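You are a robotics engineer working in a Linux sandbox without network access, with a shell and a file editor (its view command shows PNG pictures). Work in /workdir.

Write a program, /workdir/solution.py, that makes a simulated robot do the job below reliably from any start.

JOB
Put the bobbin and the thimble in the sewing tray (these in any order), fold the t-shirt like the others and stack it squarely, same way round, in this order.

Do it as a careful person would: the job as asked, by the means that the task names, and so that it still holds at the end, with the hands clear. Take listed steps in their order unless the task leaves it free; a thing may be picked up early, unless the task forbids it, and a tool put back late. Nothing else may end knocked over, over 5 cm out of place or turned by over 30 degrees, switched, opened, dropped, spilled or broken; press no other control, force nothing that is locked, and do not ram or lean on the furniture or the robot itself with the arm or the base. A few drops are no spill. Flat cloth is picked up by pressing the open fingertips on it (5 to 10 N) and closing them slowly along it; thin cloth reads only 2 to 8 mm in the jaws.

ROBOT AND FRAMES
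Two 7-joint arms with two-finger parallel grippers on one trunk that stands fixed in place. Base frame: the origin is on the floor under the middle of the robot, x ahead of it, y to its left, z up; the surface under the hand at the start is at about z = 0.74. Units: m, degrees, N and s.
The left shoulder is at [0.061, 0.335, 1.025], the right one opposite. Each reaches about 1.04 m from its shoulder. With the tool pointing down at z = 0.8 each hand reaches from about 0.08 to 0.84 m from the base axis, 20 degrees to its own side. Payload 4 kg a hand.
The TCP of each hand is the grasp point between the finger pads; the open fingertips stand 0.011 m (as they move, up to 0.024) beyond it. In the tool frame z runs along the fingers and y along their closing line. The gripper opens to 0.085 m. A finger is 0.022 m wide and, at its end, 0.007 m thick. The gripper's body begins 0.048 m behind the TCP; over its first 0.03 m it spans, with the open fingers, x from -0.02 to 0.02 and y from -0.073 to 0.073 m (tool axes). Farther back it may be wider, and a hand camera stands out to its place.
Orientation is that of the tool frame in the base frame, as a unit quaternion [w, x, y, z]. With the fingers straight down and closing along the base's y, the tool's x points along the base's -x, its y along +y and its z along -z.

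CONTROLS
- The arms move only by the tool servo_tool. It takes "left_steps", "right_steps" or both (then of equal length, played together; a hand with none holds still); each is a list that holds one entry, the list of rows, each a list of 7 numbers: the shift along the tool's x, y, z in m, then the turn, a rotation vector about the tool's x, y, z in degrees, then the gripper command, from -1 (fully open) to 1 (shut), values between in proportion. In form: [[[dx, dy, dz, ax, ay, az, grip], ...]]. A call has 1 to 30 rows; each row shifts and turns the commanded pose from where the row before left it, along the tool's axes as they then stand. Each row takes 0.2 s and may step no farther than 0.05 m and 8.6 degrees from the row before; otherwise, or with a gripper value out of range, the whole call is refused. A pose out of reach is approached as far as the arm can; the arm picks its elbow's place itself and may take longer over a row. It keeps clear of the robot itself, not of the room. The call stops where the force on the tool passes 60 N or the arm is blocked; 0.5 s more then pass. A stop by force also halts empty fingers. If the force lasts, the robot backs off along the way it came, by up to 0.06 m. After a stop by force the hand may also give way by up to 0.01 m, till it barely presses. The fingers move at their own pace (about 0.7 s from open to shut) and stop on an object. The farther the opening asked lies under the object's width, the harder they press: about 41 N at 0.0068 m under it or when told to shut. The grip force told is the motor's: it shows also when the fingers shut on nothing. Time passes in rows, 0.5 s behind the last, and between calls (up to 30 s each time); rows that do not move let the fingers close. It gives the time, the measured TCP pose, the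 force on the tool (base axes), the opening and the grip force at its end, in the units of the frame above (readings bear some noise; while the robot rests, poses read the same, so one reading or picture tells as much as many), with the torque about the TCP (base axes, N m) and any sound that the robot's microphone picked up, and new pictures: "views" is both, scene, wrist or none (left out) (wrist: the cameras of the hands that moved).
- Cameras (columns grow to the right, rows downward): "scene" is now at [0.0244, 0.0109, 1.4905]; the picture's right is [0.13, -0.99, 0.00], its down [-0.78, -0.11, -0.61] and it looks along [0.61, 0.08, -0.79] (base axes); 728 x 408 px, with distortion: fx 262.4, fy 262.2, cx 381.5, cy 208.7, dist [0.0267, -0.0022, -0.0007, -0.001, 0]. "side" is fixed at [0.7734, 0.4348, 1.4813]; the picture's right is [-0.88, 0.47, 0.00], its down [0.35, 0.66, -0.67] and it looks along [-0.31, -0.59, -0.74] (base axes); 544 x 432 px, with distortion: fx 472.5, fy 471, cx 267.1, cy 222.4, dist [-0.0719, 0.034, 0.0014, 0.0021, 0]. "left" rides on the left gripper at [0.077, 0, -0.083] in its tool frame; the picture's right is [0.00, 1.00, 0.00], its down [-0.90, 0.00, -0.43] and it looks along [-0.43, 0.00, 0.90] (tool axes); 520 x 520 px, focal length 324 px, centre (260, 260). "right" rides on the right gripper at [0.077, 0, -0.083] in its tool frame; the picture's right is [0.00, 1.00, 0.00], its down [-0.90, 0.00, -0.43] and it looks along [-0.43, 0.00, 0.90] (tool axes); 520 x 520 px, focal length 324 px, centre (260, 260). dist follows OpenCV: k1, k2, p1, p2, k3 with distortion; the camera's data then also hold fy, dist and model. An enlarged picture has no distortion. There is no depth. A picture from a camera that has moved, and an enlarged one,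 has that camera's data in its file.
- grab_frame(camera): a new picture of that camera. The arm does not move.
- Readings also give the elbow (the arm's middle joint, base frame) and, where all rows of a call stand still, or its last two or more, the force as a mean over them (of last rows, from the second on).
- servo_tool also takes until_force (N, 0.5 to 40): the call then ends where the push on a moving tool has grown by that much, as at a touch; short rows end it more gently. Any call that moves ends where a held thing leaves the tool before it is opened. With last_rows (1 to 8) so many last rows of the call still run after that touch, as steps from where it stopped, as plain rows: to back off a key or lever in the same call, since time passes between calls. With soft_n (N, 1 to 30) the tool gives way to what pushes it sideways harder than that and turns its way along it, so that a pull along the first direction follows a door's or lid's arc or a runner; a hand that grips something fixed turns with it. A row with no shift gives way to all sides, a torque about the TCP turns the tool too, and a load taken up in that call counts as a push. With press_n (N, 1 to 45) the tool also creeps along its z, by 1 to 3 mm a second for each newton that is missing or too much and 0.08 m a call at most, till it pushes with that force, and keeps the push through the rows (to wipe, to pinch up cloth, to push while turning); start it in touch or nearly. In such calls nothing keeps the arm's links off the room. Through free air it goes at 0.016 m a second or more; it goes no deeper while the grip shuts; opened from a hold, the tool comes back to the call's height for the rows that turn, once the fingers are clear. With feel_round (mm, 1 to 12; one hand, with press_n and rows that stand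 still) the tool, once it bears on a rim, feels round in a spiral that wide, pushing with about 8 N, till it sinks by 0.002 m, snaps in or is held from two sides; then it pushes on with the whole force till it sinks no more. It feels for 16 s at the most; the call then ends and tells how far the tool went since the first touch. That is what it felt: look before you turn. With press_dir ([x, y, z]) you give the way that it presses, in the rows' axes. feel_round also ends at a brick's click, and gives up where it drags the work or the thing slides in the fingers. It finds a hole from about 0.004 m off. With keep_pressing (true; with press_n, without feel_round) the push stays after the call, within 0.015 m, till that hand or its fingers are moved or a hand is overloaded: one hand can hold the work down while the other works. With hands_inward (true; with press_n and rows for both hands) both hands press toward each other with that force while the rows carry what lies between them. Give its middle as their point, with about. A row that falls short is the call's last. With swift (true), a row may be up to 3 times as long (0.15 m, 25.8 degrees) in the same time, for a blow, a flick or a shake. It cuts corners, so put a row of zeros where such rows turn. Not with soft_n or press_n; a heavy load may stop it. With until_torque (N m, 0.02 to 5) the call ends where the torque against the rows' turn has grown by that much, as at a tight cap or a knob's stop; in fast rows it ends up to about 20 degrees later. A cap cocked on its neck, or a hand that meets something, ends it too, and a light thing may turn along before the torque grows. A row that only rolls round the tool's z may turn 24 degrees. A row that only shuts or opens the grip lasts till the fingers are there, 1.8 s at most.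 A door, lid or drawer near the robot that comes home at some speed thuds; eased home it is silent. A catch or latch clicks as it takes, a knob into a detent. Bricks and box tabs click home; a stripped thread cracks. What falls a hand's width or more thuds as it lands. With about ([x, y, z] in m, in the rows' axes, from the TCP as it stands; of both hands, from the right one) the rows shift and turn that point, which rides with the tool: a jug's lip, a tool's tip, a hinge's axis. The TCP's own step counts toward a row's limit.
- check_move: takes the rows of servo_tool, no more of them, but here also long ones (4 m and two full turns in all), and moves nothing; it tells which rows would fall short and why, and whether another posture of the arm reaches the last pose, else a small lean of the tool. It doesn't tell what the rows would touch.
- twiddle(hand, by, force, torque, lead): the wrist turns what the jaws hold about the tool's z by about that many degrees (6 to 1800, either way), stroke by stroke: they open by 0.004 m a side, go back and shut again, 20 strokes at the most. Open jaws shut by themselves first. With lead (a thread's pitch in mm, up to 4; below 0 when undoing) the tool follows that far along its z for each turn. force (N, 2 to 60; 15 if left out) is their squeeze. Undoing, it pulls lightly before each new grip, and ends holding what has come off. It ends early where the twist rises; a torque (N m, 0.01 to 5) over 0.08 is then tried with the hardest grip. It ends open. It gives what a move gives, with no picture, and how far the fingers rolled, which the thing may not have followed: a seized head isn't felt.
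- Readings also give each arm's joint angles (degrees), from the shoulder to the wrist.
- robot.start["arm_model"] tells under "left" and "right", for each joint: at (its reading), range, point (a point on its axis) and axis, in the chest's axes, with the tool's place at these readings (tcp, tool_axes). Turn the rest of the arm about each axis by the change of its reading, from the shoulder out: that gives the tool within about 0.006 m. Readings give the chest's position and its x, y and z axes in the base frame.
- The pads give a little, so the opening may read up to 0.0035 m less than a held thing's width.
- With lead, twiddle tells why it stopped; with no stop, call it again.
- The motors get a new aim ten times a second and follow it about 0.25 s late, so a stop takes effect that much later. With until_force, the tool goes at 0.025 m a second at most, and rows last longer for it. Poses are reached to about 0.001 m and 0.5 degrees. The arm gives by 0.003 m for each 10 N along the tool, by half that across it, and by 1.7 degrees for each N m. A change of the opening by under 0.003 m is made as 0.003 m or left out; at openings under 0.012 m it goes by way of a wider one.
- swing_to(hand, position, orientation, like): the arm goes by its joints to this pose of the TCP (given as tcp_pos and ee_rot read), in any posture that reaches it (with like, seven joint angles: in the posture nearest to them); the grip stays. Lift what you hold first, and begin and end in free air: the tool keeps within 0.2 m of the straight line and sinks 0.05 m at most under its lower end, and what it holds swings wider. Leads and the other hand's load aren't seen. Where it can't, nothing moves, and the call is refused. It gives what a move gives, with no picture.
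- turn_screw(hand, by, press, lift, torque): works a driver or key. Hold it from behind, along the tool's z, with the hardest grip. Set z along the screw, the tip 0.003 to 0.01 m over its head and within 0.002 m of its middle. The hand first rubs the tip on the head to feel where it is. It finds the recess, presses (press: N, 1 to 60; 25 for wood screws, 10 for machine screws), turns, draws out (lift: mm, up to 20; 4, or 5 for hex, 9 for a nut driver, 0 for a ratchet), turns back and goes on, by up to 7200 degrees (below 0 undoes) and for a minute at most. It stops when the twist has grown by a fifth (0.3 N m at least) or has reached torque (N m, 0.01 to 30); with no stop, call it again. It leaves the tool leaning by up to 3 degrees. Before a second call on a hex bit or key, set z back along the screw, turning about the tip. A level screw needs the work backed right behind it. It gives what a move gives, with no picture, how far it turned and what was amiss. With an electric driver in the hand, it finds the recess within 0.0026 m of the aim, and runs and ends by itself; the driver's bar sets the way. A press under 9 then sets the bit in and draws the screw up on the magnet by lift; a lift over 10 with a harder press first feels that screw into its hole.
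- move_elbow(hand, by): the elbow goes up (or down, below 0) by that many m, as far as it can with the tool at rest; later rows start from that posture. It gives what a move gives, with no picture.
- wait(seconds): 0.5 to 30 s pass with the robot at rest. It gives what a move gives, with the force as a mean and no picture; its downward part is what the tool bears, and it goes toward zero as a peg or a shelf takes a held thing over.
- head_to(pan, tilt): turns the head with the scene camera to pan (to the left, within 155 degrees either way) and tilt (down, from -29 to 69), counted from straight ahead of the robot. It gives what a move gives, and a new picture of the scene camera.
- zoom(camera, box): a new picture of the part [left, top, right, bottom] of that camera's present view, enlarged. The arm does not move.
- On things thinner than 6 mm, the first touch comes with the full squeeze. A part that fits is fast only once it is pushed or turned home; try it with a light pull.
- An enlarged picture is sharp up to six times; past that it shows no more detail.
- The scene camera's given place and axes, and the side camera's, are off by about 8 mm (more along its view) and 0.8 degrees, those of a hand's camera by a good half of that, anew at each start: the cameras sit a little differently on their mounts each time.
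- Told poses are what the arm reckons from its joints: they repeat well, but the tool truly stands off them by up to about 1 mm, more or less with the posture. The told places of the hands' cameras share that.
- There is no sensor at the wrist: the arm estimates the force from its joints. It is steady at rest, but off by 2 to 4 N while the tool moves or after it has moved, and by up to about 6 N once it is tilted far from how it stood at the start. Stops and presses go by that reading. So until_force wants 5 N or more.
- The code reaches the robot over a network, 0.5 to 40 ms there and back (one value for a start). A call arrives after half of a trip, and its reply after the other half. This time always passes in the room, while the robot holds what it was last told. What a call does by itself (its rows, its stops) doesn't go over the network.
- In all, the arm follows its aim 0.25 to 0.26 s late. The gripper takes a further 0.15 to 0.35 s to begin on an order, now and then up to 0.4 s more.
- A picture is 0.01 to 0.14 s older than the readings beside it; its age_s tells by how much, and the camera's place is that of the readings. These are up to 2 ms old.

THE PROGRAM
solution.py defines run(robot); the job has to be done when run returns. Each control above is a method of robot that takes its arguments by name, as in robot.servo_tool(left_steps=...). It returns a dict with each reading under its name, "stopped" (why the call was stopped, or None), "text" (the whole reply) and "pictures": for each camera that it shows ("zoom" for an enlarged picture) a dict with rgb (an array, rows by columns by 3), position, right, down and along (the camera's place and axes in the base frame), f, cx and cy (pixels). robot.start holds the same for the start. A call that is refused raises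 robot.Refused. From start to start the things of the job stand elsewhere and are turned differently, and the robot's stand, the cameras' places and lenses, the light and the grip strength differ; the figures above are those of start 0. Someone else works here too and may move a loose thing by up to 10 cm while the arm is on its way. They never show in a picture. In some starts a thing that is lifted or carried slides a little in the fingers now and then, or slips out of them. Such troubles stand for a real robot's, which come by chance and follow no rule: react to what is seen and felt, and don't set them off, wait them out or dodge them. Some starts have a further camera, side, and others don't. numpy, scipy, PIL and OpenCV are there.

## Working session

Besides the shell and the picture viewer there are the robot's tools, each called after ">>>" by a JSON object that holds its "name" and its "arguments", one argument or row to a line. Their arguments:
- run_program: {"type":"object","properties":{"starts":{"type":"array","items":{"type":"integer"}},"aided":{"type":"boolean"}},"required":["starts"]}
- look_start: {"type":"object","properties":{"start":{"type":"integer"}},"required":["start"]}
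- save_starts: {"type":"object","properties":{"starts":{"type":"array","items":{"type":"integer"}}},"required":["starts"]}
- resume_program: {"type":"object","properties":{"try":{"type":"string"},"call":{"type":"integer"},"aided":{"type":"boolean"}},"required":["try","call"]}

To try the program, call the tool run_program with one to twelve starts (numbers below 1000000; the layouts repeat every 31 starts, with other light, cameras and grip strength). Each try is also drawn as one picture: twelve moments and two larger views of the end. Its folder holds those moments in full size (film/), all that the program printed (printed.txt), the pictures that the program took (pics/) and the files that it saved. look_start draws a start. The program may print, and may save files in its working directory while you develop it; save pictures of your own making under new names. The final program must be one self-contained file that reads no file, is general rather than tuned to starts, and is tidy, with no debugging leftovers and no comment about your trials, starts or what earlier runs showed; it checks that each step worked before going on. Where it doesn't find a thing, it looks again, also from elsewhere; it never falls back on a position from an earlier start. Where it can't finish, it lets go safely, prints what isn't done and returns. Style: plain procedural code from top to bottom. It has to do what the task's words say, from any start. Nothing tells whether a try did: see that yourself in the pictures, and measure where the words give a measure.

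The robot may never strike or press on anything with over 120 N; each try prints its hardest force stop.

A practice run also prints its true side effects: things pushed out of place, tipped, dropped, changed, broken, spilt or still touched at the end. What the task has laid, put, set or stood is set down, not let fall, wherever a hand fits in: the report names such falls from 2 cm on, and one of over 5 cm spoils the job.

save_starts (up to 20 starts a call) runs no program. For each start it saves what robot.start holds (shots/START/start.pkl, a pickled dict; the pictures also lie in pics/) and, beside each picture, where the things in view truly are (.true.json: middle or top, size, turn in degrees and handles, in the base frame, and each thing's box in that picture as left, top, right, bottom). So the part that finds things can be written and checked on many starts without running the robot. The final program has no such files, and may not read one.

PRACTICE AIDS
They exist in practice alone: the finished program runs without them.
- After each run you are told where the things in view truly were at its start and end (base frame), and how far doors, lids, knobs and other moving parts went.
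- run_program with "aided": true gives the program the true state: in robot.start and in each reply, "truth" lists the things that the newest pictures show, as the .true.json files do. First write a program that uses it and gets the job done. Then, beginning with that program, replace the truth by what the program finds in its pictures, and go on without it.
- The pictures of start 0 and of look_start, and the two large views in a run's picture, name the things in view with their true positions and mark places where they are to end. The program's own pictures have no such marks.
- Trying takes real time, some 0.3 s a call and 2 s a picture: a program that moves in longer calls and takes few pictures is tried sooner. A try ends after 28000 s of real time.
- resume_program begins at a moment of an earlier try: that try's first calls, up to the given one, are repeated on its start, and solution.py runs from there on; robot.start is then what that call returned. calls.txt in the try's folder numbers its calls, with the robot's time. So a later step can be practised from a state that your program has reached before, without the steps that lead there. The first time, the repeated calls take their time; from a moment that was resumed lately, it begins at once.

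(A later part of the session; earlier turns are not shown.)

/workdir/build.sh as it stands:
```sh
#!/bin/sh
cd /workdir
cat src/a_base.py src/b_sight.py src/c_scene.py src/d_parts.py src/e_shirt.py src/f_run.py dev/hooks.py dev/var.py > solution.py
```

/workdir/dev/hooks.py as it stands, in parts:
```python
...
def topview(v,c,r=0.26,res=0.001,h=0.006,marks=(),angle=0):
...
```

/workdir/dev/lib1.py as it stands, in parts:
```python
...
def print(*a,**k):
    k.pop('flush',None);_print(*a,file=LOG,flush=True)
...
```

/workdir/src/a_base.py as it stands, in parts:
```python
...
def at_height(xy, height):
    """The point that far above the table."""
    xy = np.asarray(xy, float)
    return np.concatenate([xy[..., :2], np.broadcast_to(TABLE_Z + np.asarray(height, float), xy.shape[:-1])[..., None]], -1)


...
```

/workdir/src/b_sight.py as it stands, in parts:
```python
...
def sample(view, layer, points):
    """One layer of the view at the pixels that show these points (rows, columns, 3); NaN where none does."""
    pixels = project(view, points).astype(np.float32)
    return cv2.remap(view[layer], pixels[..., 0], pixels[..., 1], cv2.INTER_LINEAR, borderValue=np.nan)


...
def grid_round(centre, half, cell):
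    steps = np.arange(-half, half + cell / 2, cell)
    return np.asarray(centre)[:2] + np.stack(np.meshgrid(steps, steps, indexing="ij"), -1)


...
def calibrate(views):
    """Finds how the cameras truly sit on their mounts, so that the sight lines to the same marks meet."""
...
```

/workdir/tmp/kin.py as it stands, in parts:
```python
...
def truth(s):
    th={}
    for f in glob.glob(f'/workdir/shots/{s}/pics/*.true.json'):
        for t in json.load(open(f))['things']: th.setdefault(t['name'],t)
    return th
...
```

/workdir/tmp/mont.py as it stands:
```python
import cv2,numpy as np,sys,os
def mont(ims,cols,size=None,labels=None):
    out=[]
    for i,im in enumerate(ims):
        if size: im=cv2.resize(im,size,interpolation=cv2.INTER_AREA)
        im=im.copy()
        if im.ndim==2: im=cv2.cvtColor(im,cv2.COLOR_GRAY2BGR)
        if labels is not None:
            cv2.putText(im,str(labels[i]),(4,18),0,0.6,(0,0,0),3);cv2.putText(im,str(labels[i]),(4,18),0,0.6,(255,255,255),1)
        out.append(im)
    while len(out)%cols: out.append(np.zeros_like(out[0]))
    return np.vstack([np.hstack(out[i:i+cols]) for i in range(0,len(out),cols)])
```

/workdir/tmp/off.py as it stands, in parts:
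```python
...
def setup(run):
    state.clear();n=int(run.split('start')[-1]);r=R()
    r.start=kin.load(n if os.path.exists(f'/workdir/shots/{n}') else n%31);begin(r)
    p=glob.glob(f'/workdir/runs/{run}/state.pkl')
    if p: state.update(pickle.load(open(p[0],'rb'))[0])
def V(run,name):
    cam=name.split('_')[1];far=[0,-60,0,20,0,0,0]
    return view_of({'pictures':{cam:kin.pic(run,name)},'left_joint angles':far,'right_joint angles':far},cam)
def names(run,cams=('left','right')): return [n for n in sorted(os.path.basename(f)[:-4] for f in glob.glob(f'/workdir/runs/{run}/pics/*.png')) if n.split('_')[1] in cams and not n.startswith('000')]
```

```bash
cd /workdir && cat src/e_shirt.py; cat tmp/t8.py tmp/off.py
```

```text
# ---------------------------------------------------------------- seeing the shirt

# The flat shirt's outline in shirt coordinates: across from its middle line, and up from its hem.
HALF_SHIRT = np.array([(0.119, 0), (0.119, 0.205), (0.153, 0.187), (0.2, 0.243), (0.118, 0.295), (0.046, 0.32), (0.02, 0.31)])
SHIRT = np.vstack([HALF_SHIRT, HALF_SHIRT[::-1] * [-1, 1]])
HEM_CORNER, SLEEVE_TIP = HALF_SHIRT[0], HALF_SHIRT[3]
SHIRT_MIDDLE = np.array([0, 0.16])

# A "lie" tells how the shirt lies: where the middle of its hem is, and the direction of its collar.


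def placed(points, origin, angle):
    """Shirt coordinates on the table."""
    points = np.asarray(points, float)
    return origin + points[..., :1] * heading(angle - 90) + points[..., 1:2] * heading(angle)


def unplaced(points, origin, angle):
    return (points - origin) @ np.array([heading(angle - 90), heading(angle)]).T


def along_edges(polygon, gap=0.003):
    ends = np.roll(polygon, -1, 0)
    return np.vstack([between(a, b, max(int(norm(b - a) / gap), 1)) for a, b in zip(polygon, ends)])


def shirt_outline(views, near, level, on_pile=False):
    """The outline of the largest piece of cloth near that place, anticlockwise in steps of 1 mm, or None."""
    grid = grid_round(near, 0.33, 0.001)
    cloth = agreed(views, "cloth", at_height(grid, level)) > 0.5 if views else np.zeros(grid.shape[:2], bool)
    cloth &= on_table(grid, 0.05) > 0
    if not on_pile:
        hidden = True
        for view in views:
            eye = placement(view)[0]
            above = eye[2] - TABLE_Z
            gaps = [box_gap(eye[:2] + (grid - eye[:2]) * (above - h) / (above - level), state["pile"]) for h in (0.005, PILE_HEIGHT)]
            hidden &= (np.minimum(*gaps) < 0.006) | np.isnan(sample(view, "cloth", at_height(grid, level)))
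        cloth &= ~hidden
    cloth = cv2.morphologyEx(cloth.astype(np.uint8), cv2.MORPH_OPEN, np.ones((4, 4) if on_pile else (5, 5)))
    outlines = [o for o in cv2.findContours(cloth, cv2.RETR_EXTERNAL, cv2.CHAIN_APPROX_NONE)[0] if cv2.contourArea(o) > 5000]
    if not outlines:
        return None
    columns, rows = max(outlines, key=cv2.contourArea)[:, 0].T
    points = ndimage.gaussian_filter1d(grid[rows, columns], 1.2, axis=0, mode="wrap")
    if cv2.contourArea(points.astype(np.float32), oriented=True) < 0:
        points = points[::-1]
    run = np.r_[0, np.cumsum(norm(np.diff(points, axis=0)))]
    return np.stack([np.interp(np.arange(0, run[-1], 0.001), run, values) for values in points.T], -1)


def see_shirt(robot, near, angle, distance, level, on_pile=False):
    """Looks at the shirt from both sides of that direction, and from elsewhere if need be. Gives outline and views."""
    for wider in (0.0, 0.1, 0.2):
        views = []
        for side in (-1, 1):
            way = side * heading(angle + 450 * wider)
            views += look(robot, near + (0.03 + wider) * way, distance, angle, -12 * way)
        outline = shirt_outline(views, near, level, on_pile)
        if outline is not None:
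            return outline, views
    raise GiveUp("the shirt is not to be seen")


def fit_shape(shape, outline, lie=None):
    """Lays the shape's points on the outline, from the given lie or else from all round. Gives the lie and how far
    each point is from the outline."""
    tree, fits = cKDTree(outline), []
    starts = [lie] if lie else [(outline.mean(0) - placed(shape.mean(0), 0, a), a) for a in np.arange(0.0, 360.0, 30.0)]
    for origin, angle in starts:
        for _ in range(40):
            points = placed(shape, origin, angle)
            misses, nearest = tree.query(points)
            weights = 1 / (1 + (misses / (2 * np.median(misses) + 0.001)) ** 2)
            a, b = np.average(points, 0, weights), np.average(outline[nearest], 0, weights)
            p, q = points - a, outline[nearest] - b
            change = np.degrees(np.arctan2(weights @ (p[:, 0] * q[:, 1] - p[:, 1] * q[:, 0]), weights @ (p * q).sum(1)))
            origin, angle = placed(origin - a, b, change + 90), angle + change
        fits.append((misses.mean() + cKDTree(points).query(outline[::3])[0].mean(), (origin, wrap(angle)), misses))
    return min(fits, key=lambda fit: fit[0])[1:]


def corners_of(outline, span=18):
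    """The outline's outward corners, sharpest first: how far it turns there, its tip and its two edges' directions."""
    back, ahead = np.roll(outline, span, 0) - outline, np.roll(outline, -span, 0) - outline
    turns = wrap(bearing(ahead) - bearing(-back))
    peaks = np.nonzero((turns == ndimage.maximum_filter1d(turns, 2 * span, mode="wrap")) & (turns > 35))[0]
    corners = []
    for i in peaks[np.argsort(-turns[peaks])]:
        edges = [bearing(outline[(i + way * (span + 4)) % len(outline)] - outline[(i + way * 4) % len(outline)]) for way in (-1, 1)]
        corners.append((turns[i], outline[i], edges))
    return corners


# A "bite" is a place to pinch an edge: the middle between the open fingers, the direction out of the cloth, and the
# opening. The outer finger comes down just beside the cloth.

def bite_at(outline, point, outward, width, deeper=0.0):
    local = unplaced(outline, point, outward)
    near = (abs(local[:, 0]) < 0.005) & (abs(local[:, 1]) < 0.035)
    edge = local[near, 1][np.argsort(abs(local[near, 1]))[:10]].mean() if near.any() else 0.0
    return point + (edge + 0.003 - deeper - width / 2) * heading(outward), outward, width


def corner_bites(outline, corner, width, inset=0.011):
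    """The bites on the two edges of a corner."""
    _, tip, edges = corner
    return [bite_at(outline, tip + inset * heading(edge), edge + way, width) for edge, way in zip(edges, (90, -90))]


# ---------------------------------------------------------------- holding cloth

HOLDING = 0.0012             # the least opening of fingers that have cloth between them


def pinch(robot, hand, where, bite, force=7):
    """Presses the open fingers on the cloth and shuts them; after a miss, again a little farther in."""
    _, outward, width = bite
    for attempt in range(3):
        if attempt:
            width, where = width + 0.005, where - np.r_[0.005 * heading(outward), 0, 0, 0, 0]
            hold_still(robot, {hand: width})
            glide(robot, {hand: [raised(here(hand), 0.015), raised(where, 0.015), where]}, 0.02)
        hold_still(robot, {hand: width}, 2, press_n=force + 2 * attempt)
        hold_still(robot, {hand: 0}, press_n=force + 2 * attempt)
        trace("pinch", hand, here(hand), opening(hand), state["now"][hand + "_grip_force"])  #D
        if opening(hand) >= HOLDING:
            return True
    return False


def taking_keys(bite, first, away, height):
    """The four keys by which one of two hands comes to its bite: the first hand pinches at key 1, the second at
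    key 3, and each keeps off in the direction away meanwhile."""
    place, outward, _ = bite
    yaw, aside = outward + 90, place + 0.05 * away
    if first:
        return [key(place, 0.11, yaw, LOOSE), key(place, height, yaw, PINCH),
                key(place, height + 0.006, yaw, LOOSE), key(place, height + 0.006, yaw, LOOSE)]
    return [key(aside, 0.14, yaw, FREE), key(aside, 0.12, yaw, FREE), key(place, 0.06, yaw, LOOSE), key(place, height, yaw, PINCH)]


def take_cloth(robot, route, bites, force=7):
    """Sets out on a route that begins with the taking keys, and pinches. Gives its spots, or None after a miss."""
    spots = set_out(robot, route)
    for hand in spots:
        state["grip"][hand] = grip_for(bites[hand][route[3][hand]][2])
    for hand, (first, last) in zip(spots, ((1, 2), (2, 4))):
        where = spots[hand][last - 1]
        lean = norm(where[4:])
        where[:3] += np.r_[0.007 * where[4:] / max(lean, 15), 0.011 * np.sin(np.radians(lean))]
        legs = {h: np.insert(way, -1, raised(way[-1], 0.03 * (h == hand)), 0) for h, way in stretch_of(spots, first, last).items()}
        if glide(robot, legs) or not pinch(robot, hand, where, bites[hand][route[3][hand]], force):
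            let_go(robot, spots)
            return None
    return spots


def carry(robot, goals, step=0.03):
    """Moves hands that hold cloth; tells whether all still do at the end."""
    stopped = glide(robot, goals, step)
    trace("carry", stopped, [opening(hand) for hand in goals])  #D
    return not stopped and all(opening(hand) > HOLDING / 2 for hand in goals)


def let_go(robot, hands, onward=None):
    """Opens the fingers a little and leaves by the given spots, or else straight up."""
    hold_still(robot, {hand: 0.02 for hand in hands})
    glide(robot, onward or {hand: [raised(here(hand), max(TABLE_Z + 0.1 - here(hand)[2], 0.02))] for hand in hands}, 0.025)


def leaving_keys(last, aside=(0.0, 0.0)):
    """Back along the fingers, then up."""
    back = drawn_back(last, 0.025)
    return [back, np.r_[back[:2] + aside, TABLE_Z + 0.14, back[3:6], FREE]]


# ---------------------------------------------------------------- laying the shirt flat

GRIPS = np.array([(-0.187, 0.238), (-0.108, 0.011)])      # where a sleeve and the hem below it are held
HANG = 0.385                 # height of the hands from which the shirt just reaches the table


def choose_lies():
    """Lies that have room for the flat shirt within good reach, the best first."""
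    angle = state["table"][0]
    centres = grid_round(state["middle"], 0.45, 0.01).reshape(-1, 2)
    centres = centres[on_table(centres) > 0.15]
    rim, fits = along_edges(SHIRT, 0.015) - SHIRT_MIDDLE, []
    for a in angle + np.arange(55.0, 136.0, 5.0):
        points = placed(rim, centres[:, None], a)
        room = np.minimum.reduce([on_table(points, 0.015), on_table(points, None) - 0.04, clutter_gap(points),
                                  box_gap(points, state["tray"]), box_gap(points, state["pile"])]).min(1)
        start = placed(GRIPS - SHIRT_MIDDLE, centres[:, None], a) + (HANG + 0.04) * heading(a - 90 + T("phi", 10))
        swept = np.minimum.reduce([on_table(start, None) - 0.04, clutter_gap(start) - 0.05, box_gap(start, state["pile"])]).min(1)
        far = [norm(placed(point - SHIRT_MIDDLE, centres, a) - shoulder(hand)) for hand, point in zip(HANDS, (SLEEVE_TIP, HEM_CORNER))]
        cost = 150 * np.maximum(0.015 - room, 0) + 40 * np.maximum(0.03 - room, 0) + 300 * np.maximum(-room, 0) - 60 * np.minimum(swept, 0)
        cost += sum((np.maximum(reach - 0.7, 0) / 0.15) ** 2 for reach in far) + ((a - angle - 100) / 50) ** 2
        best = cost.argmin()
        fits.append((cost[best], centres[best] - 0.16 * heading(a), a, room[best], swept[best]))
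    fits.sort(key=lambda fit: fit[0])
    trace("lies", fits[0])  #D
    return [fit[1:3] for fit in fits[:4]]


def lay_flat(robot, outline, corners, lie):
    """Takes the shirt by two corners {hand: corner}, lets it hang out and lays it down toward the robot."""
    tips = np.array([corners[hand][1] for hand in HANDS])
    line, middle = bearing(tips[0] - tips[1]), tips.mean(0)
    ends = placed(GRIPS, *lie)
    turned = wrap(bearing(ends[0] - ends[1]) - line)
    far = heading(lie[1] - 90 + T("phi", 10))
    lower = (ends @ far - (ends @ far).min()) * T("tilt", 1.0)
    drag = T("drag", 0.05)
    options, bites = {}, {}
    for i, (hand, side) in enumerate(zip(HANDS, (1, -1))):
        bites[hand] = sorted(corner_bites(outline, corners[hand], 0.024), key=lambda bite: abs(wrap(bite[1] - line, 180)))[:1]
        keys = taking_keys(bites[hand][0], i == 0, side * heading(line), 0.004)
        yaw, top = keys[0][3], HANG - lower[i]
        apart = side * norm(ends[0] - ends[1]) / 2
        keys += [key(middle + 0.95 * apart * heading(line + turned / 2) - 0.04 * far, 0.19, yaw + turned / 2, LOOSE),
                 key(middle + ends[i] - ends.mean(0), top + 0.03, yaw + turned, FREE),
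                 key(ends[i] + (top + drag) * far, top + 0.02, yaw + turned, FREE),
                 key(ends[i] + (top + drag * 0.6) * far, top, yaw + turned, FREE)]
        keys += [key(ends[i] + (max(h - lower[i], 0) + drag * 0.6 * h / HANG) * far, 0.008 + max(h - lower[i], 0), yaw + turned, give)
                 for h, give in ((0.2, LOOSE), (max(lower.max(), 0.03), LOOSE), (0, FIRM))]
        options[hand] = [(0, keys + leaving_keys(keys[-1]))]
    route = plan(options)
    trace_route("lay", route)  #D
    if route[0] >= UNSAFE:
        return False
    spots = take_cloth(robot, route, bites)
    if spots is None:
        return True
    if carry(robot, stretch_of(spots, 4, 7), 0.04):
        hold_still(robot, {hand: 0 for hand in HANDS}, 3)
        trace_side("hang", lie)  #D
        if carry(robot, stretch_of(spots, 7, 11), 0.026):
            let_go(robot, HANDS, stretch_of(spots, 11))
            return True
    glide(robot, stretch_of(spots, 10, 11), 0.03)
    let_go(robot, HANDS)
    return True


def spread_shirt(robot):
    """Gets the shirt to lie flat on its front. Gives its lie and outline."""
    lies = choose_lies()
    near = state["heap"]
    outline, views = see_shirt(robot, near, state["table"][0] + 90, 0.3, 0.003)
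    for attempt in range(4):
        corners = corners_of(outline)
        pairs = [(a, b) for a, b in itertools.permutations(corners[:5], 2)
                 if (a[1] - b[1]) @ heading(state["table"][0] + 90) > 0 and norm(a[1] - b[1]) > 0.12]
        if not pairs:
            raise GiveUp("the shirt shows no corners to take it by")
        pair = max(pairs, key=lambda pair: pair[0][0] + pair[1][0] - 300 * (pair[0][1] + pair[1][1]) @ heading(state["table"][0]))
        trace_top("heap", views, outline, [c[1] for c in pair], [c[0] for c in corners])  #D
        for lie in lies:
            if lay_flat(robot, outline, dict(zip(HANDS, pair)), lie):
                break
        else:
            raise GiveUp("the shirt is out of the arms' safe reach")
        outline, views = see_shirt(robot, placed(SHIRT_MIDDLE, *lie), lie[1], 0.42, 0.003)
        lie, misses = fit_shape(along_edges(SHIRT), outline)
        trace_top("flat", views, outline, placed(along_edges(SHIRT), *lie), (lie, misses.mean(), misses.max()))  #D
        if misses.mean() < 0.012:
            return lie, outline
        raise GiveUp("not flat")  #D
    raise GiveUp("the shirt would not lie flat")


# ---------------------------------------------------------------- folding

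def fold_side(robot, lie, outline, side, layers):
    """Folds one side of the shirt, with its sleeve, onto the back."""
    inward = -side * heading(lie[1] - 90)
    corners = corners_of(outline)
    holds = {"sleeve": (SLEEVE_TIP, T("sum_s", 0.168), 0.01 + layers), "hem": (HEM_CORNER, T("sum_h", 0.145), 0.008)}
    order = list(holds) if heading(lie[1]) @ heading(state["table"][0] + 90) > 0 else list(holds)[::-1]
    options, bites = {}, {}
    for hand, name in zip(HANDS, order):
        point, mirror, low = holds[name]
        flat = placed(point * [side, 1], *lie)
        corner = min(corners, key=lambda c: norm(c[1] - flat) - 0.0002 * c[0])
        if norm(corner[1] - flat) > 0.06:
            return False
        bites[hand], options[hand] = corner_bites(outline, corner, T("w", 0.028), T("inset", 0.013)), []
        for bite in bites[hand]:
            start = bite[0] + flat - corner[1]
            across, up = unplaced(start, *lie)
            end = placed((side * mirror - across, up), *lie)
            keys = taking_keys(bite, hand == "left", heading(lie[1]) * (1 if name == "sleeve" else -1), 0.004)
            yaw, top, lean = keys[0][3], T("hk", 0.3) * norm(end - start) / 2 + 0.012, -T("lean", 45) * inward
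            keys += [key(start, 0.016, yaw, LOOSE), key(start + (end - start) * 0.5, top + 0.004, yaw, LOOSE, 0.4 * lean),
                     key(start + (end - start) * 0.85, top * 0.6 + low, yaw, LOOSE, 0.8 * lean), key(end, low, yaw, FIRM, lean)]
            hinge = abs(heading(bite[1]) @ inward)
            options[hand].append((T("pin_" + name, 3) * (1 - hinge), keys + leaving_keys(keys[-1])))
    route = plan(options)
    trace_route("side", route, bites)  #D
    spots = take_cloth(robot, route, bites)
    if spots is None:
        return False
    done = carry(robot, stretch_of(spots, 4, 8), 0.02)
    let_go(robot, HANDS, stretch_of(spots, 8) if done else None)
    return done


def widths_of(outline, lie, rows):
    """Where the cloth ends on either side, at these distances up from the hem."""
    local = unplaced(outline, *lie)
    bands = [local[abs(local[:, 1] - row) < 0.005, 0] for row in rows]
    return np.array([(band.min(), band.max()) if len(band) else (0.0, 0.0) for band in bands])


def fold_sides(robot, lie, outline):
    """Folds the flat shirt to a strip. Gives its lie and outline."""
    rim = along_edges(SHIRT)
    for side, layers in ((-1, 0.0), (1, 0.007)):
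        fold_side(robot, lie, outline, side, layers)
        outline, views = see_shirt(robot, placed(SHIRT_MIDDLE, *lie), lie[1], 0.4, 0.006)
        rim = rim[side * rim[:, 0] < 0.055]
        lie, misses = fit_shape(rim, outline, lie)
        widths = widths_of(outline, lie, np.arange(0.02, 0.3, 0.045))
        trace_top("side%d" % side, views, outline, placed(rim, *lie), (lie, misses.mean(), widths.T))  #D
    return lie, outline


def stack(robot, lie, outline):
    """Takes the strip by its shoulders and lays it on the pile: hem first, toward the robot, and back over itself."""
    rows = np.arange(0.12, 0.29, 0.01)
    middle = np.polyfit(rows, widths_of(outline, lie, rows).mean(1), 1)
    lie = placed((middle[1], 0), *lie), lie[1] - np.degrees(middle[0])
    centre, angle, size = state["pile"]
    turned = wrap(angle - lie[1] - 180)
    half, length = T("half", 0.056), 0.295
    options, bites = {}, {}
    for hand, side in zip(HANDS, (1, -1)):
        bite = bite_at(outline, placed((side * half, 0.315), *lie), lie[1] - side * T("splay", 0), T("w2", 0.034), T("deeper", 0.0))
        bites[hand] = [bite]
        keys = taking_keys(bite, hand == "left", side * heading(lie[1] - 90), 0.012)
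        yaw, apart = keys[0][3], side * half
        above = placed((0, 0.14), *lie)
        first = centre + T("land", 0.055) * heading(angle)

        def on_pile(along, height, give, lean=0.0):
            return key(centre + along * heading(angle) + apart * heading(angle + 90), PILE_HEIGHT + height, yaw + turned, give, -lean * heading(angle))

        keys += [key(bite[0] - 0.06 * heading(lie[1]), 0.14, yaw, LOOSE), key(above + apart * heading(lie[1] - 90), length + 0.02, yaw, FREE)]
        keys += [key(above + (first - above) * share + apart * heading(lie[1] - 90 + turned * share), length + 0.075, yaw + turned * share, FREE)
                 for share in (0.33, 0.66)]
        land, end = T("land", 0.055), T("end", 0.068)
        keys += [on_pile(land + 0.012, length + 0.025, FREE), on_pile(land - 0.005, length - 0.015, FREE),
                 on_pile(-0.08, length - land - 0.08, LOOSE), on_pile(0.01, T("arch", 0.105), LOOSE, 15), on_pile(end, 0.028, FIRM, 30)]
        keys += [on_pile(end + T("comb", 0.012), 0.04, LOOSE, 20), on_pile(end, 0.12, FREE)]
        options[hand] = [(0, keys)]
    route = plan(options)
    trace_route("stack", route, bites)  #D
    spots = take_cloth(robot, route, bites, T("force", 8))
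    if spots is None:
        return False
    done = carry(robot, stretch_of(spots, 4, 9))
    hold_still(robot, {hand: 0 for hand in HANDS}, 3)
    trace_side("held", None)  #D
    done = done and carry(robot, stretch_of(spots, 9, 13), 0.02)
    let_go(robot, HANDS, stretch_of(spots, 13) if done else None)
    return done
exec(open('/workdir/tmp/off.py').read())
ims=[];P=[]
for s in (24,55,86,117,148,179):
    run=f'018_start{s}';setup(run);vs=[V(run,n) for n in names(run,('right',))[:4]];calibrate(vs)
    state['middle']=np.array([0.58,-0.3]);find_table([view_of(kin.load(s),c) for c in('scene','left','right')]);find_table(vs);print(s,state['table'],[o for n,o in state['walls']])
    state['tray']=find_tray(vs,state['middle'],0.7);state['pile']=find_pile(vs,state['middle'],0.4);print(state['tray'])
    map_clutter(vs);[print(find_part(vs,n,state['middle'],0.6),kin.truth(s)[n]['centre']) for n in PARTS]
    o=shirt_outline(vs,state['middle'],0.003);cs=corners_of(o);print([(round(c[0]),c[1]) for c in cs[:4]],kin.truth(s)['baby t-shirt']['own_corners'][1:3])
    b=[x[0] for c in cs[:2] for x in corner_bites(o,c,0.024)]
    ims.append(topview(vs[1:],o.mean(0),0.14,0.0007,0.003,[(o,(255,0,0)),([c[1] for c in cs],(0,0,255)),(b,(0,255,0))]))
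    P.append(topview(vs[:1],state['pile'][0],0.14,0.0007,0.04,[(state['pile'][0],(255,0,0)),((0.621,-0.421),(0,255,0))]))
cv2.imwrite('tmp/a.png',mont(ims[:4]+P[:4],4))
import sys,os;sys.path.insert(0,'/workdir/tmp');os.environ['DRY']='1'
import kin,glob,json
from mont import mont
exec(open('/workdir/solution.py').read())
class R: pass
def setup(run):
    state.clear();n=int(run.split('start')[-1]);r=R()
    r.start=kin.load(n if os.path.exists(f'/workdir/shots/{n}') else n%31);begin(r)
    p=glob.glob(f'/workdir/runs/{run}/state.pkl')
    if p: state.update(pickle.load(open(p[0],'rb'))[0])
def V(run,name):
    cam=name.split('_')[1];far=[0,-60,0,20,0,0,0]
    return view_of({'pictures':{cam:kin.pic(run,name)},'left_joint angles':far,'right_joint angles':far},cam)
def names(run,cams=('left','right')): return [n for n in sorted(os.path.basename(f)[:-4] for f in glob.glob(f'/workdir/runs/{run}/pics/*.png')) if n.split('_')[1] in cams and not n.startswith('000')]
```

```bash
cd /workdir && ./build.sh && time python3 tmp/t8.py 2>&1 | tail -50; ls runs/018_start24/pics | head -30
```

```text
24 (np.float64(0.45012421993012364), np.float64(0.25101353334300835)) [np.float64(-0.8670135333430086), np.float64(-0.5464298091928581)]
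0 pile [ 0.617 -0.409] 95 [0.164 0.178 0.164 0.178] [3.968 9.236 6.164 1.259]
(array([0.483, 0.088]), 0.0, array([0.126, 0.1  ]))
0 part bobbin 0.5515 [ 0.526 -0.018]
[ 0.526 -0.019] [0.526, -0.02, 0.759]
0 part thimble 0.7072 [ 0.274 -0.132]
[ 0.276 -0.131] [0.277, -0.133, 0.751]
[(102, array([ 0.51, -0.27])), (79, array([ 0.625, -0.217])), (68, array([ 0.517, -0.073])), (48, array([ 0.636, -0.183]))] [[0.469, -0.236, 0.742], [0.524, -0.078, 0.741]]
55 (np.float64(0.5501242199301233), np.float64(0.25592990988003694)) [np.float64(-0.8639299098800372), np.float64(-0.5511787543845956)]
0 pile [ 0.618 -0.412] 95 [0.164 0.18  0.164 0.18 ] [ 3.964 10.811  6.5    1.719]
(array([0.482, 0.086]), 1.2453575134277344, array([0.129, 0.101]))
0 part bobbin 0.5071 [ 0.526 -0.02 ]
[ 0.526 -0.022] [0.526, -0.02, 0.759]
0 part thimble 0.7009 [ 0.274 -0.134]
[ 0.275 -0.135] [0.277, -0.133, 0.751]
[(105, array([ 0.511, -0.273])), (71, array([ 0.52 , -0.071])), (59, array([ 0.623, -0.224])), (51, array([ 0.637, -0.186]))] [[0.469, -0.237, 0.742], [0.524, -0.078, 0.741]]
86 (np.float64(0.5501242199301233), np.float64(0.25548796271074925)) [np.float64(-0.8274879627107494), np.float64(-0.5511595517217771)]
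0 pile [ 0.617 -0.412] 95 [0.164 0.179 0.164 0.179] [3.454 9.244 5.928 1.305]
(array([0.485, 0.085]), 180.0, array([0.126, 0.098]))
0 part bobbin 0.5372 [ 0.528 -0.022]
[ 0.528 -0.023] [0.526, -0.02, 0.759]
0 part thimble 0.7688 [0.258 0.3  ]
[0.252 0.291] [0.277, -0.133, 0.751]
[(139, array([ 0.507, -0.111])), (115, array([ 0.511, -0.102])), (96, array([ 0.51 , -0.272])), (70, array([ 0.521, -0.075]))] [[0.469, -0.237, 0.742], [0.524, -0.078, 0.741]]
117 (np.float64(-0.3498757800698771), np.float64(0.2518953032801221)) [np.float64(-0.8738953032801223), np.float64(-0.5413611337340992)]
0 pile [ 0.615 -0.413] 94 [0.162 0.179 0.162 0.179] [ 4.217 10.017  7.631  1.562]
(array([0.483, 0.087]), 180.0, array([0.126, 0.102]))
0 part bobbin 0.5529 [ 0.526 -0.02 ]
[ 0.526 -0.021] [0.526, -0.02, 0.759]
0 part thimble 0.732 [ 0.274 -0.132]
[ 0.273 -0.133] [0.277, -0.133, 0.751]
[(117, array([ 0.633, -0.193])), (102, array([ 0.509, -0.272])), (77, array([ 0.624, -0.221])), (69, array([ 0.519, -0.073]))] [[0.469, -0.237, 0.742], [0.524, -0.078, 0.741]]
148 (np.float64(0.4501242199301245), np.float64(0.25593294844515146)) [np.float64(-0.8719329484451517), np.float64(-0.546335536366435)]
0 pile [ 0.617 -0.409] 94 [0.162 0.179 0.162 0.179] [ 4.186 11.263  7.301  1.953]
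(array([0.482, 0.085]), 0.0, array([0.128, 0.102]))
0 part bobbin 0.5423 [ 0.526 -0.02 ]
[ 0.526 -0.021] [0.526, -0.02, 0.759]
0 part thimble 0.7692 [ 0.276 -0.134]
[ 0.277 -0.134] [0.277, -0.133, 0.751]
[(100, array([ 0.511, -0.271])), (72, array([ 0.519, -0.072])), (62, array([ 0.623, -0.222])), (45, array([ 0.635, -0.184]))] [[0.469, -0.236, 0.742], [0.524, -0.078, 0.741]]
179 (np.float64(-0.5498757800698755), np.float64(0.2568085965840138)) [np.float64(-0.876808596584014), np.float64(-0.5399671362941647)]
0 pile [ 0.615 -0.412] 94 [0.164 0.18  0.164 0.18 ] [ 4.193 11.498  6.918  1.579]
(array([0.485, 0.088]), 180.0, array([0.126, 0.1  ]))
0 part bobbin 0.5357 [ 0.528 -0.02 ]
[ 0.528 -0.021] [0.526, -0.02, 0.759]
0 part thimble 0.6369 [ 0.256 -0.426]
[ 0.254 -0.418] [0.277, -0.133, 0.751]
[(99, array([ 0.509, -0.272])), (75, array([ 0.626, -0.215])), (74, array([ 0.52 , -0.073])), (53, array([ 0.634, -0.194]))] [[0.469, -0.237, 0.742], [0.524, -0.078, 0.741]]
000_left.json
000_left.png
000_right.json
000_right.png
000_scene.json
000_scene.png
000_side.json
000_side.png
004_right.json
004_right.png
007_right.json
007_right.png
009_right.json
009_right.png
012_right.json
012_right.png
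017_left.json
017_left.png
024_left.json
024_left.png
053_right.json
053_right.png
061_right.json
061_right.png
071_right.json
071_right.png
082_right.json
082_right.png
093_right.json
093_right.png
real	0m24.134s
user	0m23.980s
sys	0m1.373s
```

View /workdir/tmp/a.png

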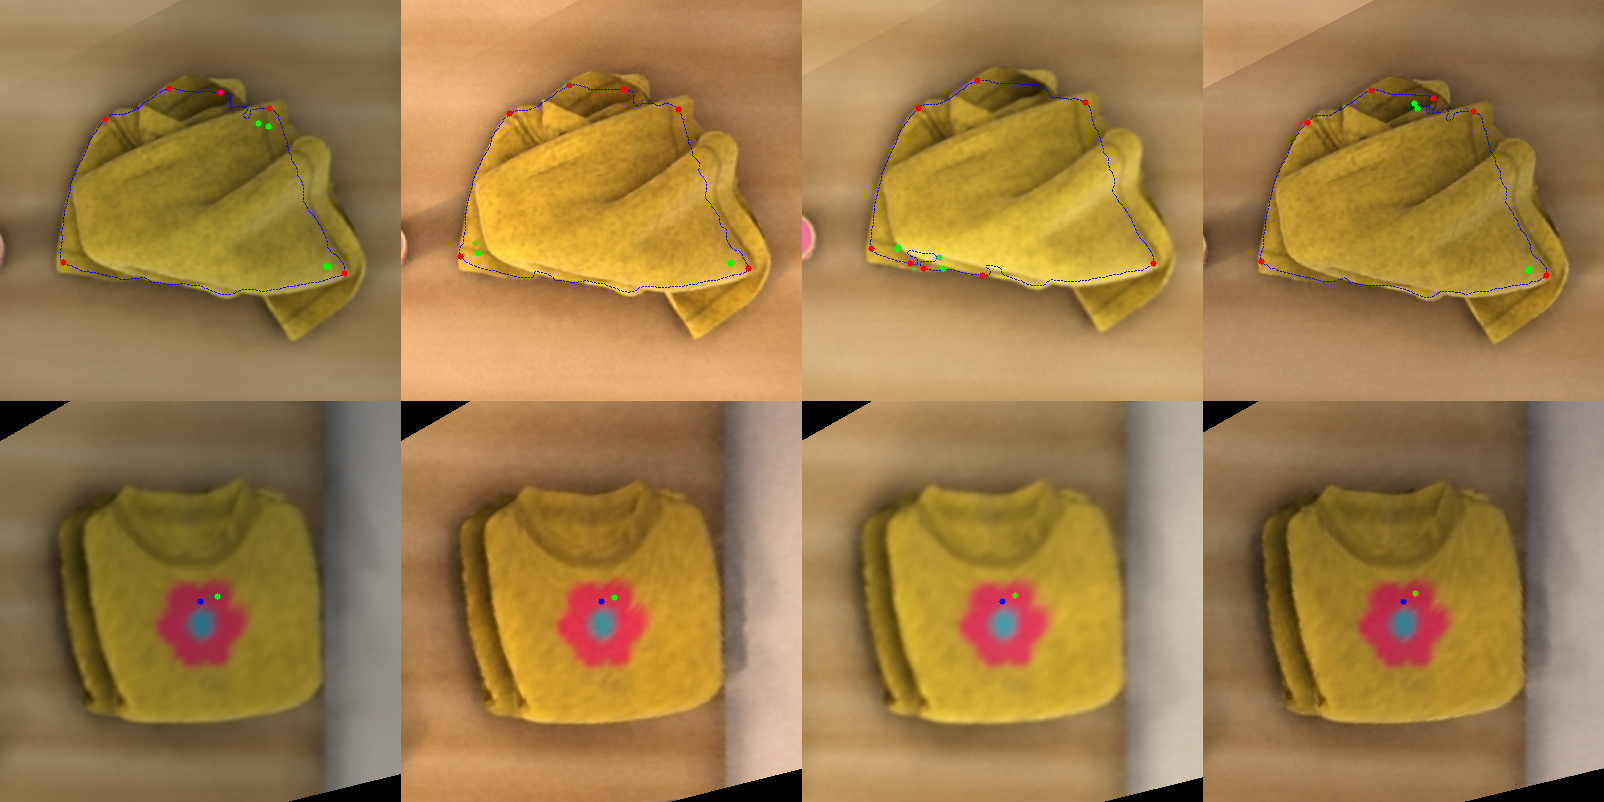

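```bash
cd /workdir && cat > tmp/t9.py <<'E'
exec(open('/workdir/tmp/off.py').read())
ims=[]
for s in (24,86):
    run=f'018_start{s}';setup(run);vs=[V(run,n) for n in names(run,('right',))[:4]];calibrate(vs)
    c=np.array([0.56,-0.18]);g=grid_round(c,0.14,0.0007)[::-1,::-1]
    for v in vs: ims.append(topview([v],c,0.14,0.0007,0.003))
    for v in vs:
        y=sample(v,'yellow',at_height(g,0.003));ims.append(cv2.applyColorMap((np.clip(np.nan_to_num(y)/1.4,0,1)*255).astype(np.uint8),cv2.COLORMAP_TURBO));print(v['position'])
cv2.imwrite('tmp/a.png',mont(ims,4))
E
python3 tmp/t9.py
```

```text
[ 0.496 -0.066  1.152]
[ 0.499 -0.046  1.065]
[ 0.54  -0.304  1.081]
[ 0.632 -0.188  1.015]
[ 0.495 -0.067  1.151]
[ 0.498 -0.046  1.064]
[ 0.541 -0.305  1.081]
[ 0.632 -0.188  1.015]
```

View /workdir/tmp/a.png

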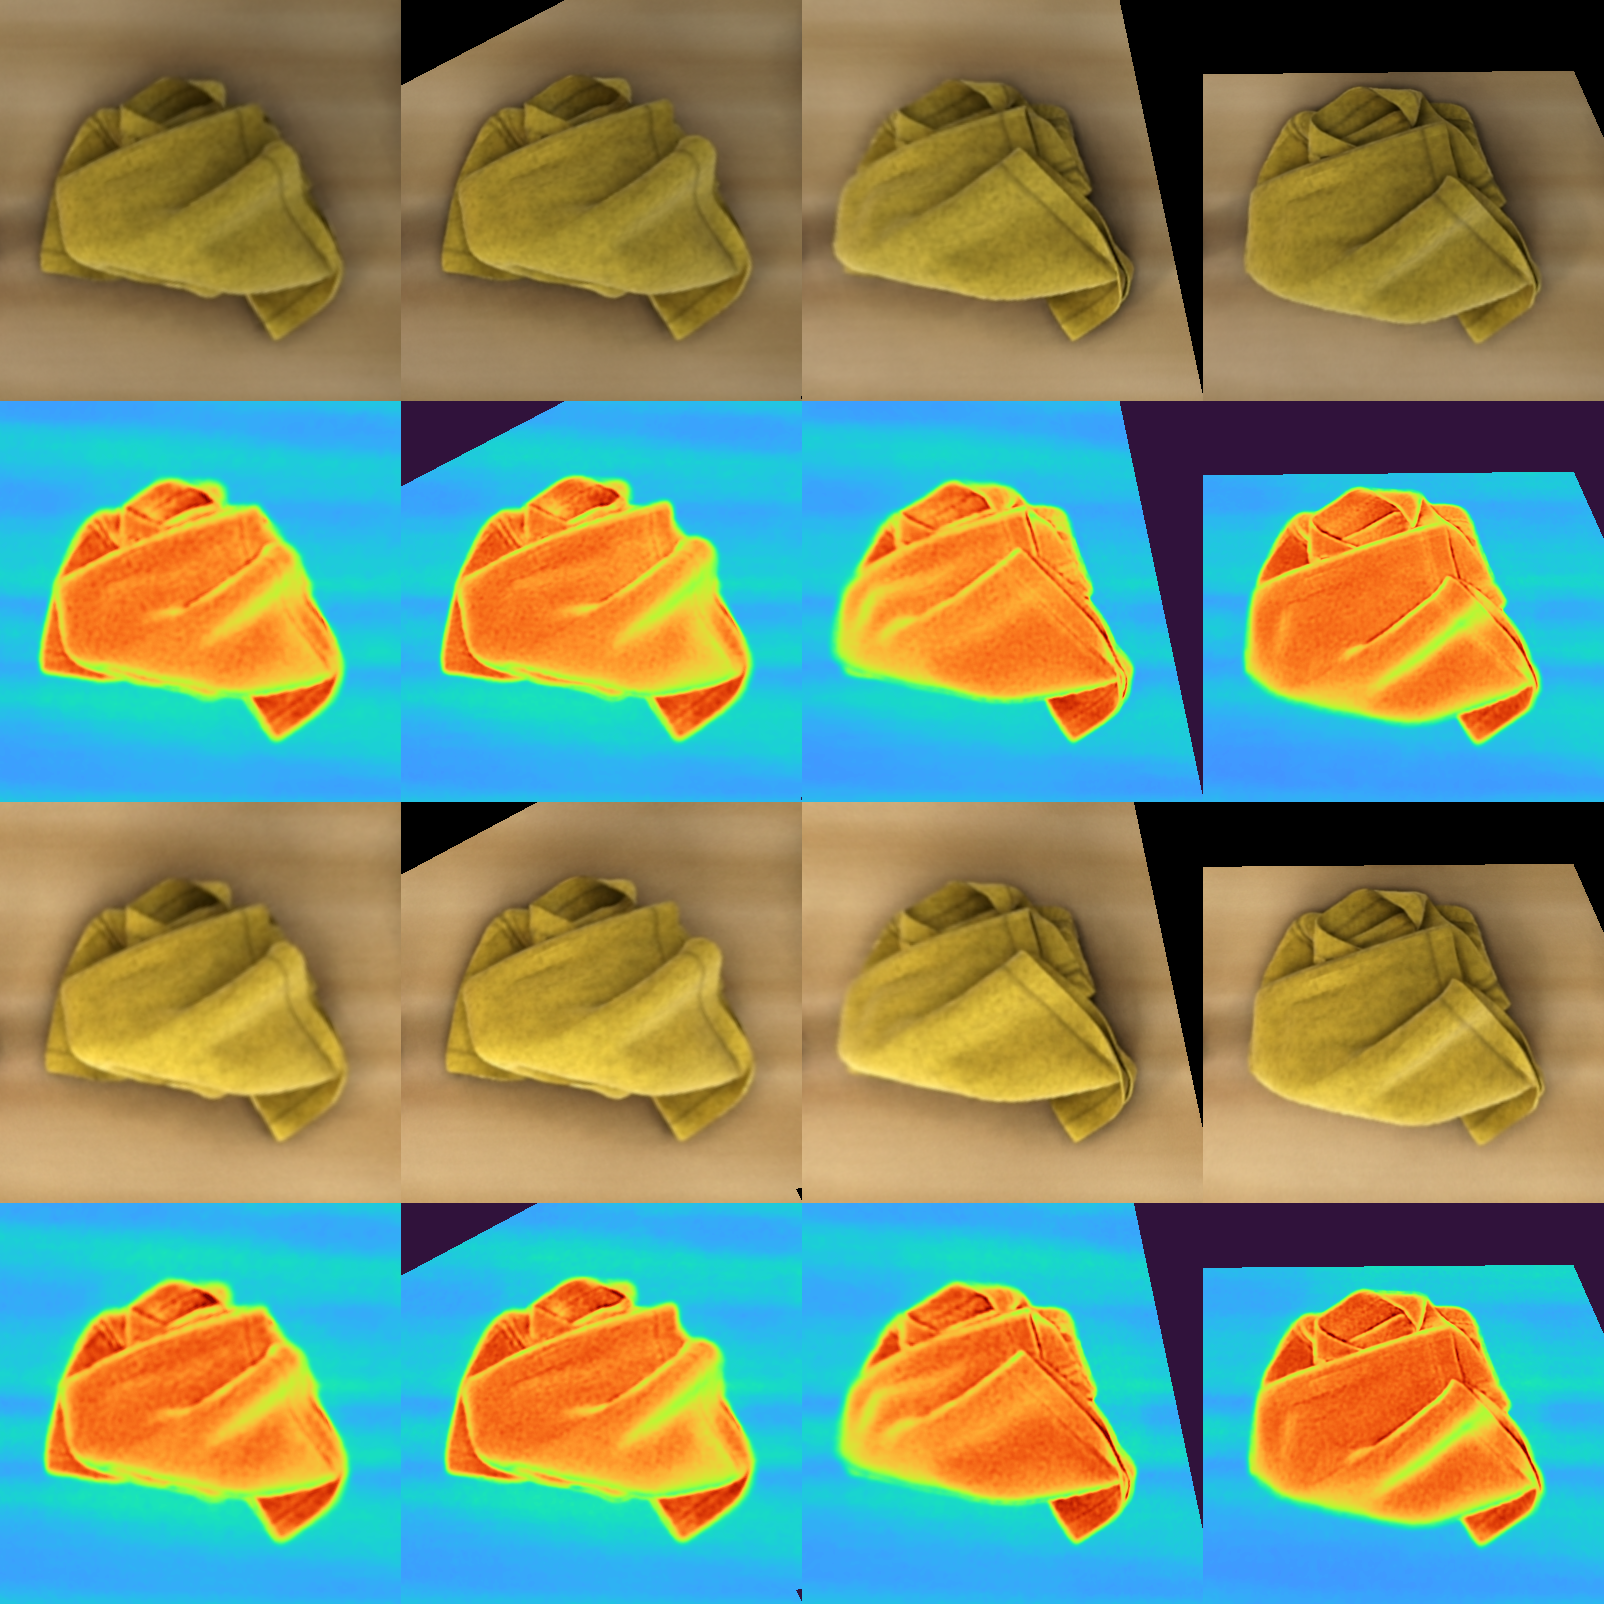

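```bash
cd /workdir && python3 - <<'E'
import sys;sys.path.insert(0,'tmp')
import kin
for s in (24,0,14,8):
    t=kin.truth(s)
    for n in t:
        if 'shirt' in n or 'pile' in n or 'stack' in n: print(s,n,{k:v for k,v in t[n].items() if k!='box'})
print(list(kin.truth(24)))
E
cat tmp/kin.py | head -40; cat tmp/dry.py
```

```text
24 baby t-shirt {'name': 'baby t-shirt', 'centre': [0.555, -0.17, 0.763], 'corners': [[0.463, -0.231, 0.748], [0.621, -0.227, 0.742], [0.619, -0.105, 0.748], [0.512, -0.071, 0.743]], 'top_z': 0.81, 'own_corners': [[0.618, -0.208, 0.775], [0.469, -0.236, 0.742], [0.524, -0.078, 0.741], [0.634, -0.188, 0.767]], 'lies_open': 0.25, 'neck': [0.628, -0.203, 0.742]}
24 folded baby t-shirt {'name': 'folded baby t-shirt', 'centre': [0.621, -0.421, 0.77], 'size': [0.163, 0.178, 0.02], 'yaw': -85.0, 'tilt': 0, 'foot_top_z': [0.76, 0.78]}
0 baby t-shirt {'name': 'baby t-shirt', 'centre': [0.728, -0.117, 0.763], 'corners': [[0.621, -0.144, 0.748], [0.772, -0.192, 0.742], [0.81, -0.077, 0.748], [0.721, -0.009, 0.743]], 'top_z': 0.81, 'own_corners': [[0.775, -0.174, 0.775], [0.625, -0.151, 0.742], [0.73, -0.02, 0.741], [0.797, -0.16, 0.767]], 'lies_open': 0.25, 'neck': [0.786, -0.173, 0.742]}
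14 baby t-shirt {'name': 'baby t-shirt', 'centre': [0.633, 0.471, 0.763], 'corners': [[0.593, 0.368, 0.748], [0.719, 0.462, 0.742], [0.649, 0.56, 0.748], [0.541, 0.527, 0.743]], 'top_z': 0.81, 'own_corners': [[0.706, 0.475, 0.775], [0.601, 0.367, 0.742], [0.555, 0.528, 0.741], [0.708, 0.501, 0.767]], 'lies_open': 0.25, 'neck': [0.712, 0.485, 0.742]}
8 baby t-shirt {'name': 'baby t-shirt', 'centre': [0.751, -0.216, 0.763], 'corners': [[0.658, -0.275, 0.748], [0.816, -0.274, 0.742], [0.817, -0.153, 0.748], [0.71, -0.116, 0.743]], 'top_z': 0.81, 'own_corners': [[0.813, -0.256, 0.775], [0.663, -0.28, 0.742], [0.722, -0.123, 0.741], [0.83, -0.236, 0.767]], 'lies_open': 0.25, 'neck': [0.823, -0.251, 0.742]}
8 folded baby t-shirt {'name': 'folded baby t-shirt', 'centre': [0.698, -0.453, 0.77], 'size': [0.163, 0.178, 0.02], 'yaw': -92.0, 'tilt': 0, 'foot_top_z': [0.76, 0.78]}
['bobbin', 'tee tray', 'thimble', 'baby t-shirt', 'sewing tray', 'reel divider', 'end cheek', 'upright holder', 'folded baby t-shirt']
import pickle,numpy as np,cv2,json,glob
from scipy.spatial.transform import Rotation as Rot
def load(s): return pickle.load(open(f'/workdir/shots/{s}/start.pkl','rb'))
def truth(s):
    th={}
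    for f in glob.glob(f'/workdir/shots/{s}/pics/*.true.json'):
        for t in json.load(open(f))['things']: th.setdefault(t['name'],t)
    return th
def fk(m,q,chest=np.array([0,0,1.0245])):
    R=np.eye(3);t=np.zeros(3);pts=[];axs=[]
    for p,a,d in zip(np.array(m['point']),np.array(m['axis']),np.radians(np.array(q)-m['at'])):
        pts.append(R@p+t+chest);axs.append(R@a)
        Q=Rot.from_rotvec(a/np.linalg.norm(a)*d).as_matrix()
        t=R@(p-Q@p)+t;R=R@Q
    return np.array(pts),np.array(axs),R@np.array(m['tcp'])+t+chest,R@np.array(m['tool_axes']).T
def proj(c,P):
    d=np.atleast_2d(P)-c['position'];z=d@c['along'];x=d@c['right']/z;y=d@c['down']/z
    if 'dist' in c:
        k1,k2,p1,p2,k3=c['dist'];r2=x*x+y*y;k=1+k1*r2+k2*r2*r2+k3*r2**3
        x,y=x*k+2*p1*x*y+p2*(r2+2*x*x),y*k+p1*(r2+2*y*y)+2*p2*x*y
    return np.c_[c['cx']+c['f']*x,c['cy']+c.get('fy',c['f'])*y]
def ortho(c,x0,x1,y0,y1,res,z=0.74):
    xs=np.arange(x1,x0,-res);ys=np.arange(y1,y0,-res)
    X,Y=np.meshgrid(xs,ys,indexing='ij')
    u=proj(c,np.c_[X.ravel(),Y.ravel(),np.full(X.size,z)]).astype(np.float32)
    return cv2.remap(c['rgb'][...,::-1].copy(),u[:,0].reshape(X.shape),u[:,1].reshape(X.shape),cv2.INTER_LINEAR)
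def grid(im,x0,x1,y0,y1,res,st=0.1):
    for x in np.arange(np.ceil(x0/st)*st,x1,st):
        r=int((x1-x)/res);cv2.line(im,(0,r),(im.shape[1],r),(255,255,0),1);cv2.putText(im,'%.2f'%x,(0,r-2),0,0.4,(255,255,255),1)
    for y in np.arange(np.ceil(y0/st)*st,y1,st):
        r=int((y1-y)/res);cv2.line(im,(r,0),(r,im.shape[0]),(255,255,0),1);cv2.putText(im,'%.2f'%y,(r+2,12),0,0.4,(255,255,255),1)
    return im
def pic(run,name):
    run=sorted(glob.glob(f'/workdir/runs/{run}*'))[0]
    c=json.load(open(f'{run}/pics/{name}.json'))
    for k in('position','right','down','along'): c[k]=np.array(c[k])
    c['rgb']=cv2.imread(f'{run}/pics/{name}.png')[...,::-1].copy()
    return c
def ray(c,u):
    d=c['along']+c['right']*(u[0]-c['cx'])/c['f']+c['down']*(u[1]-c['cy'])/c.get('fy',c['f']);return d/np.linalg.norm(d)
import sys,os,pickle,copy,json,glob
os.environ['DRY']='1'
exec(open('/workdir/solution.py').read())
sys.path.insert(0,'/workdir/tmp')
import kin
class Fake:
    class Refused(Exception): pass
    def __init__(s,n):
        s.start=kin.load(n);s.start.setdefault('stopped',None);s.start['truth']=list(kin.truth(n).values());s.r={k:v for k,v in s.start.items()}
    def set(s,h,q):
        _,_,p,R=chain(h,q);x,y,z,w=Rotation.from_matrix(R).as_quat()
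        s.r=dict(s.r);s.r[h+'_joint angles']=q.round(1).tolist();s.r[h+'_tcp_pos']=p;s.r[h+'_ee_rot']=[w,x,y,z]
    def swing_to(s,hand,position,orientation,like): s.set(hand,np.array(like));return s.r
    def servo_tool(s,**k):
        for h in HANDS:
            if h+'_steps' not in k: continue
            p,R=pose(h);P=[];A=[]
            for row in k[h+'_steps'][0]:
                row=np.array(row)
                if norm(row[:3])>0.05 or norm(row[3:6])>8.6: raise s.Refused(str(row))
                p=p+R@row[:3];R=R@turn(np.radians(row[3:6]));P.append(p);A.append(R)
            s.set(h,follow(h,joints_of(h),np.array(P+P[-1:])[None],np.array(A+A[-1:])[None])[0,-1]);s.r[h+'_opening']=max(0.011,(1-row[6])*0.0425)
        s.r['time']+=0.5+0.2*len(P);s.r['stopped']=None
        return s.r
for n in sys.argv[1:]:
    state.clear();run(Fake(int(n)))
```

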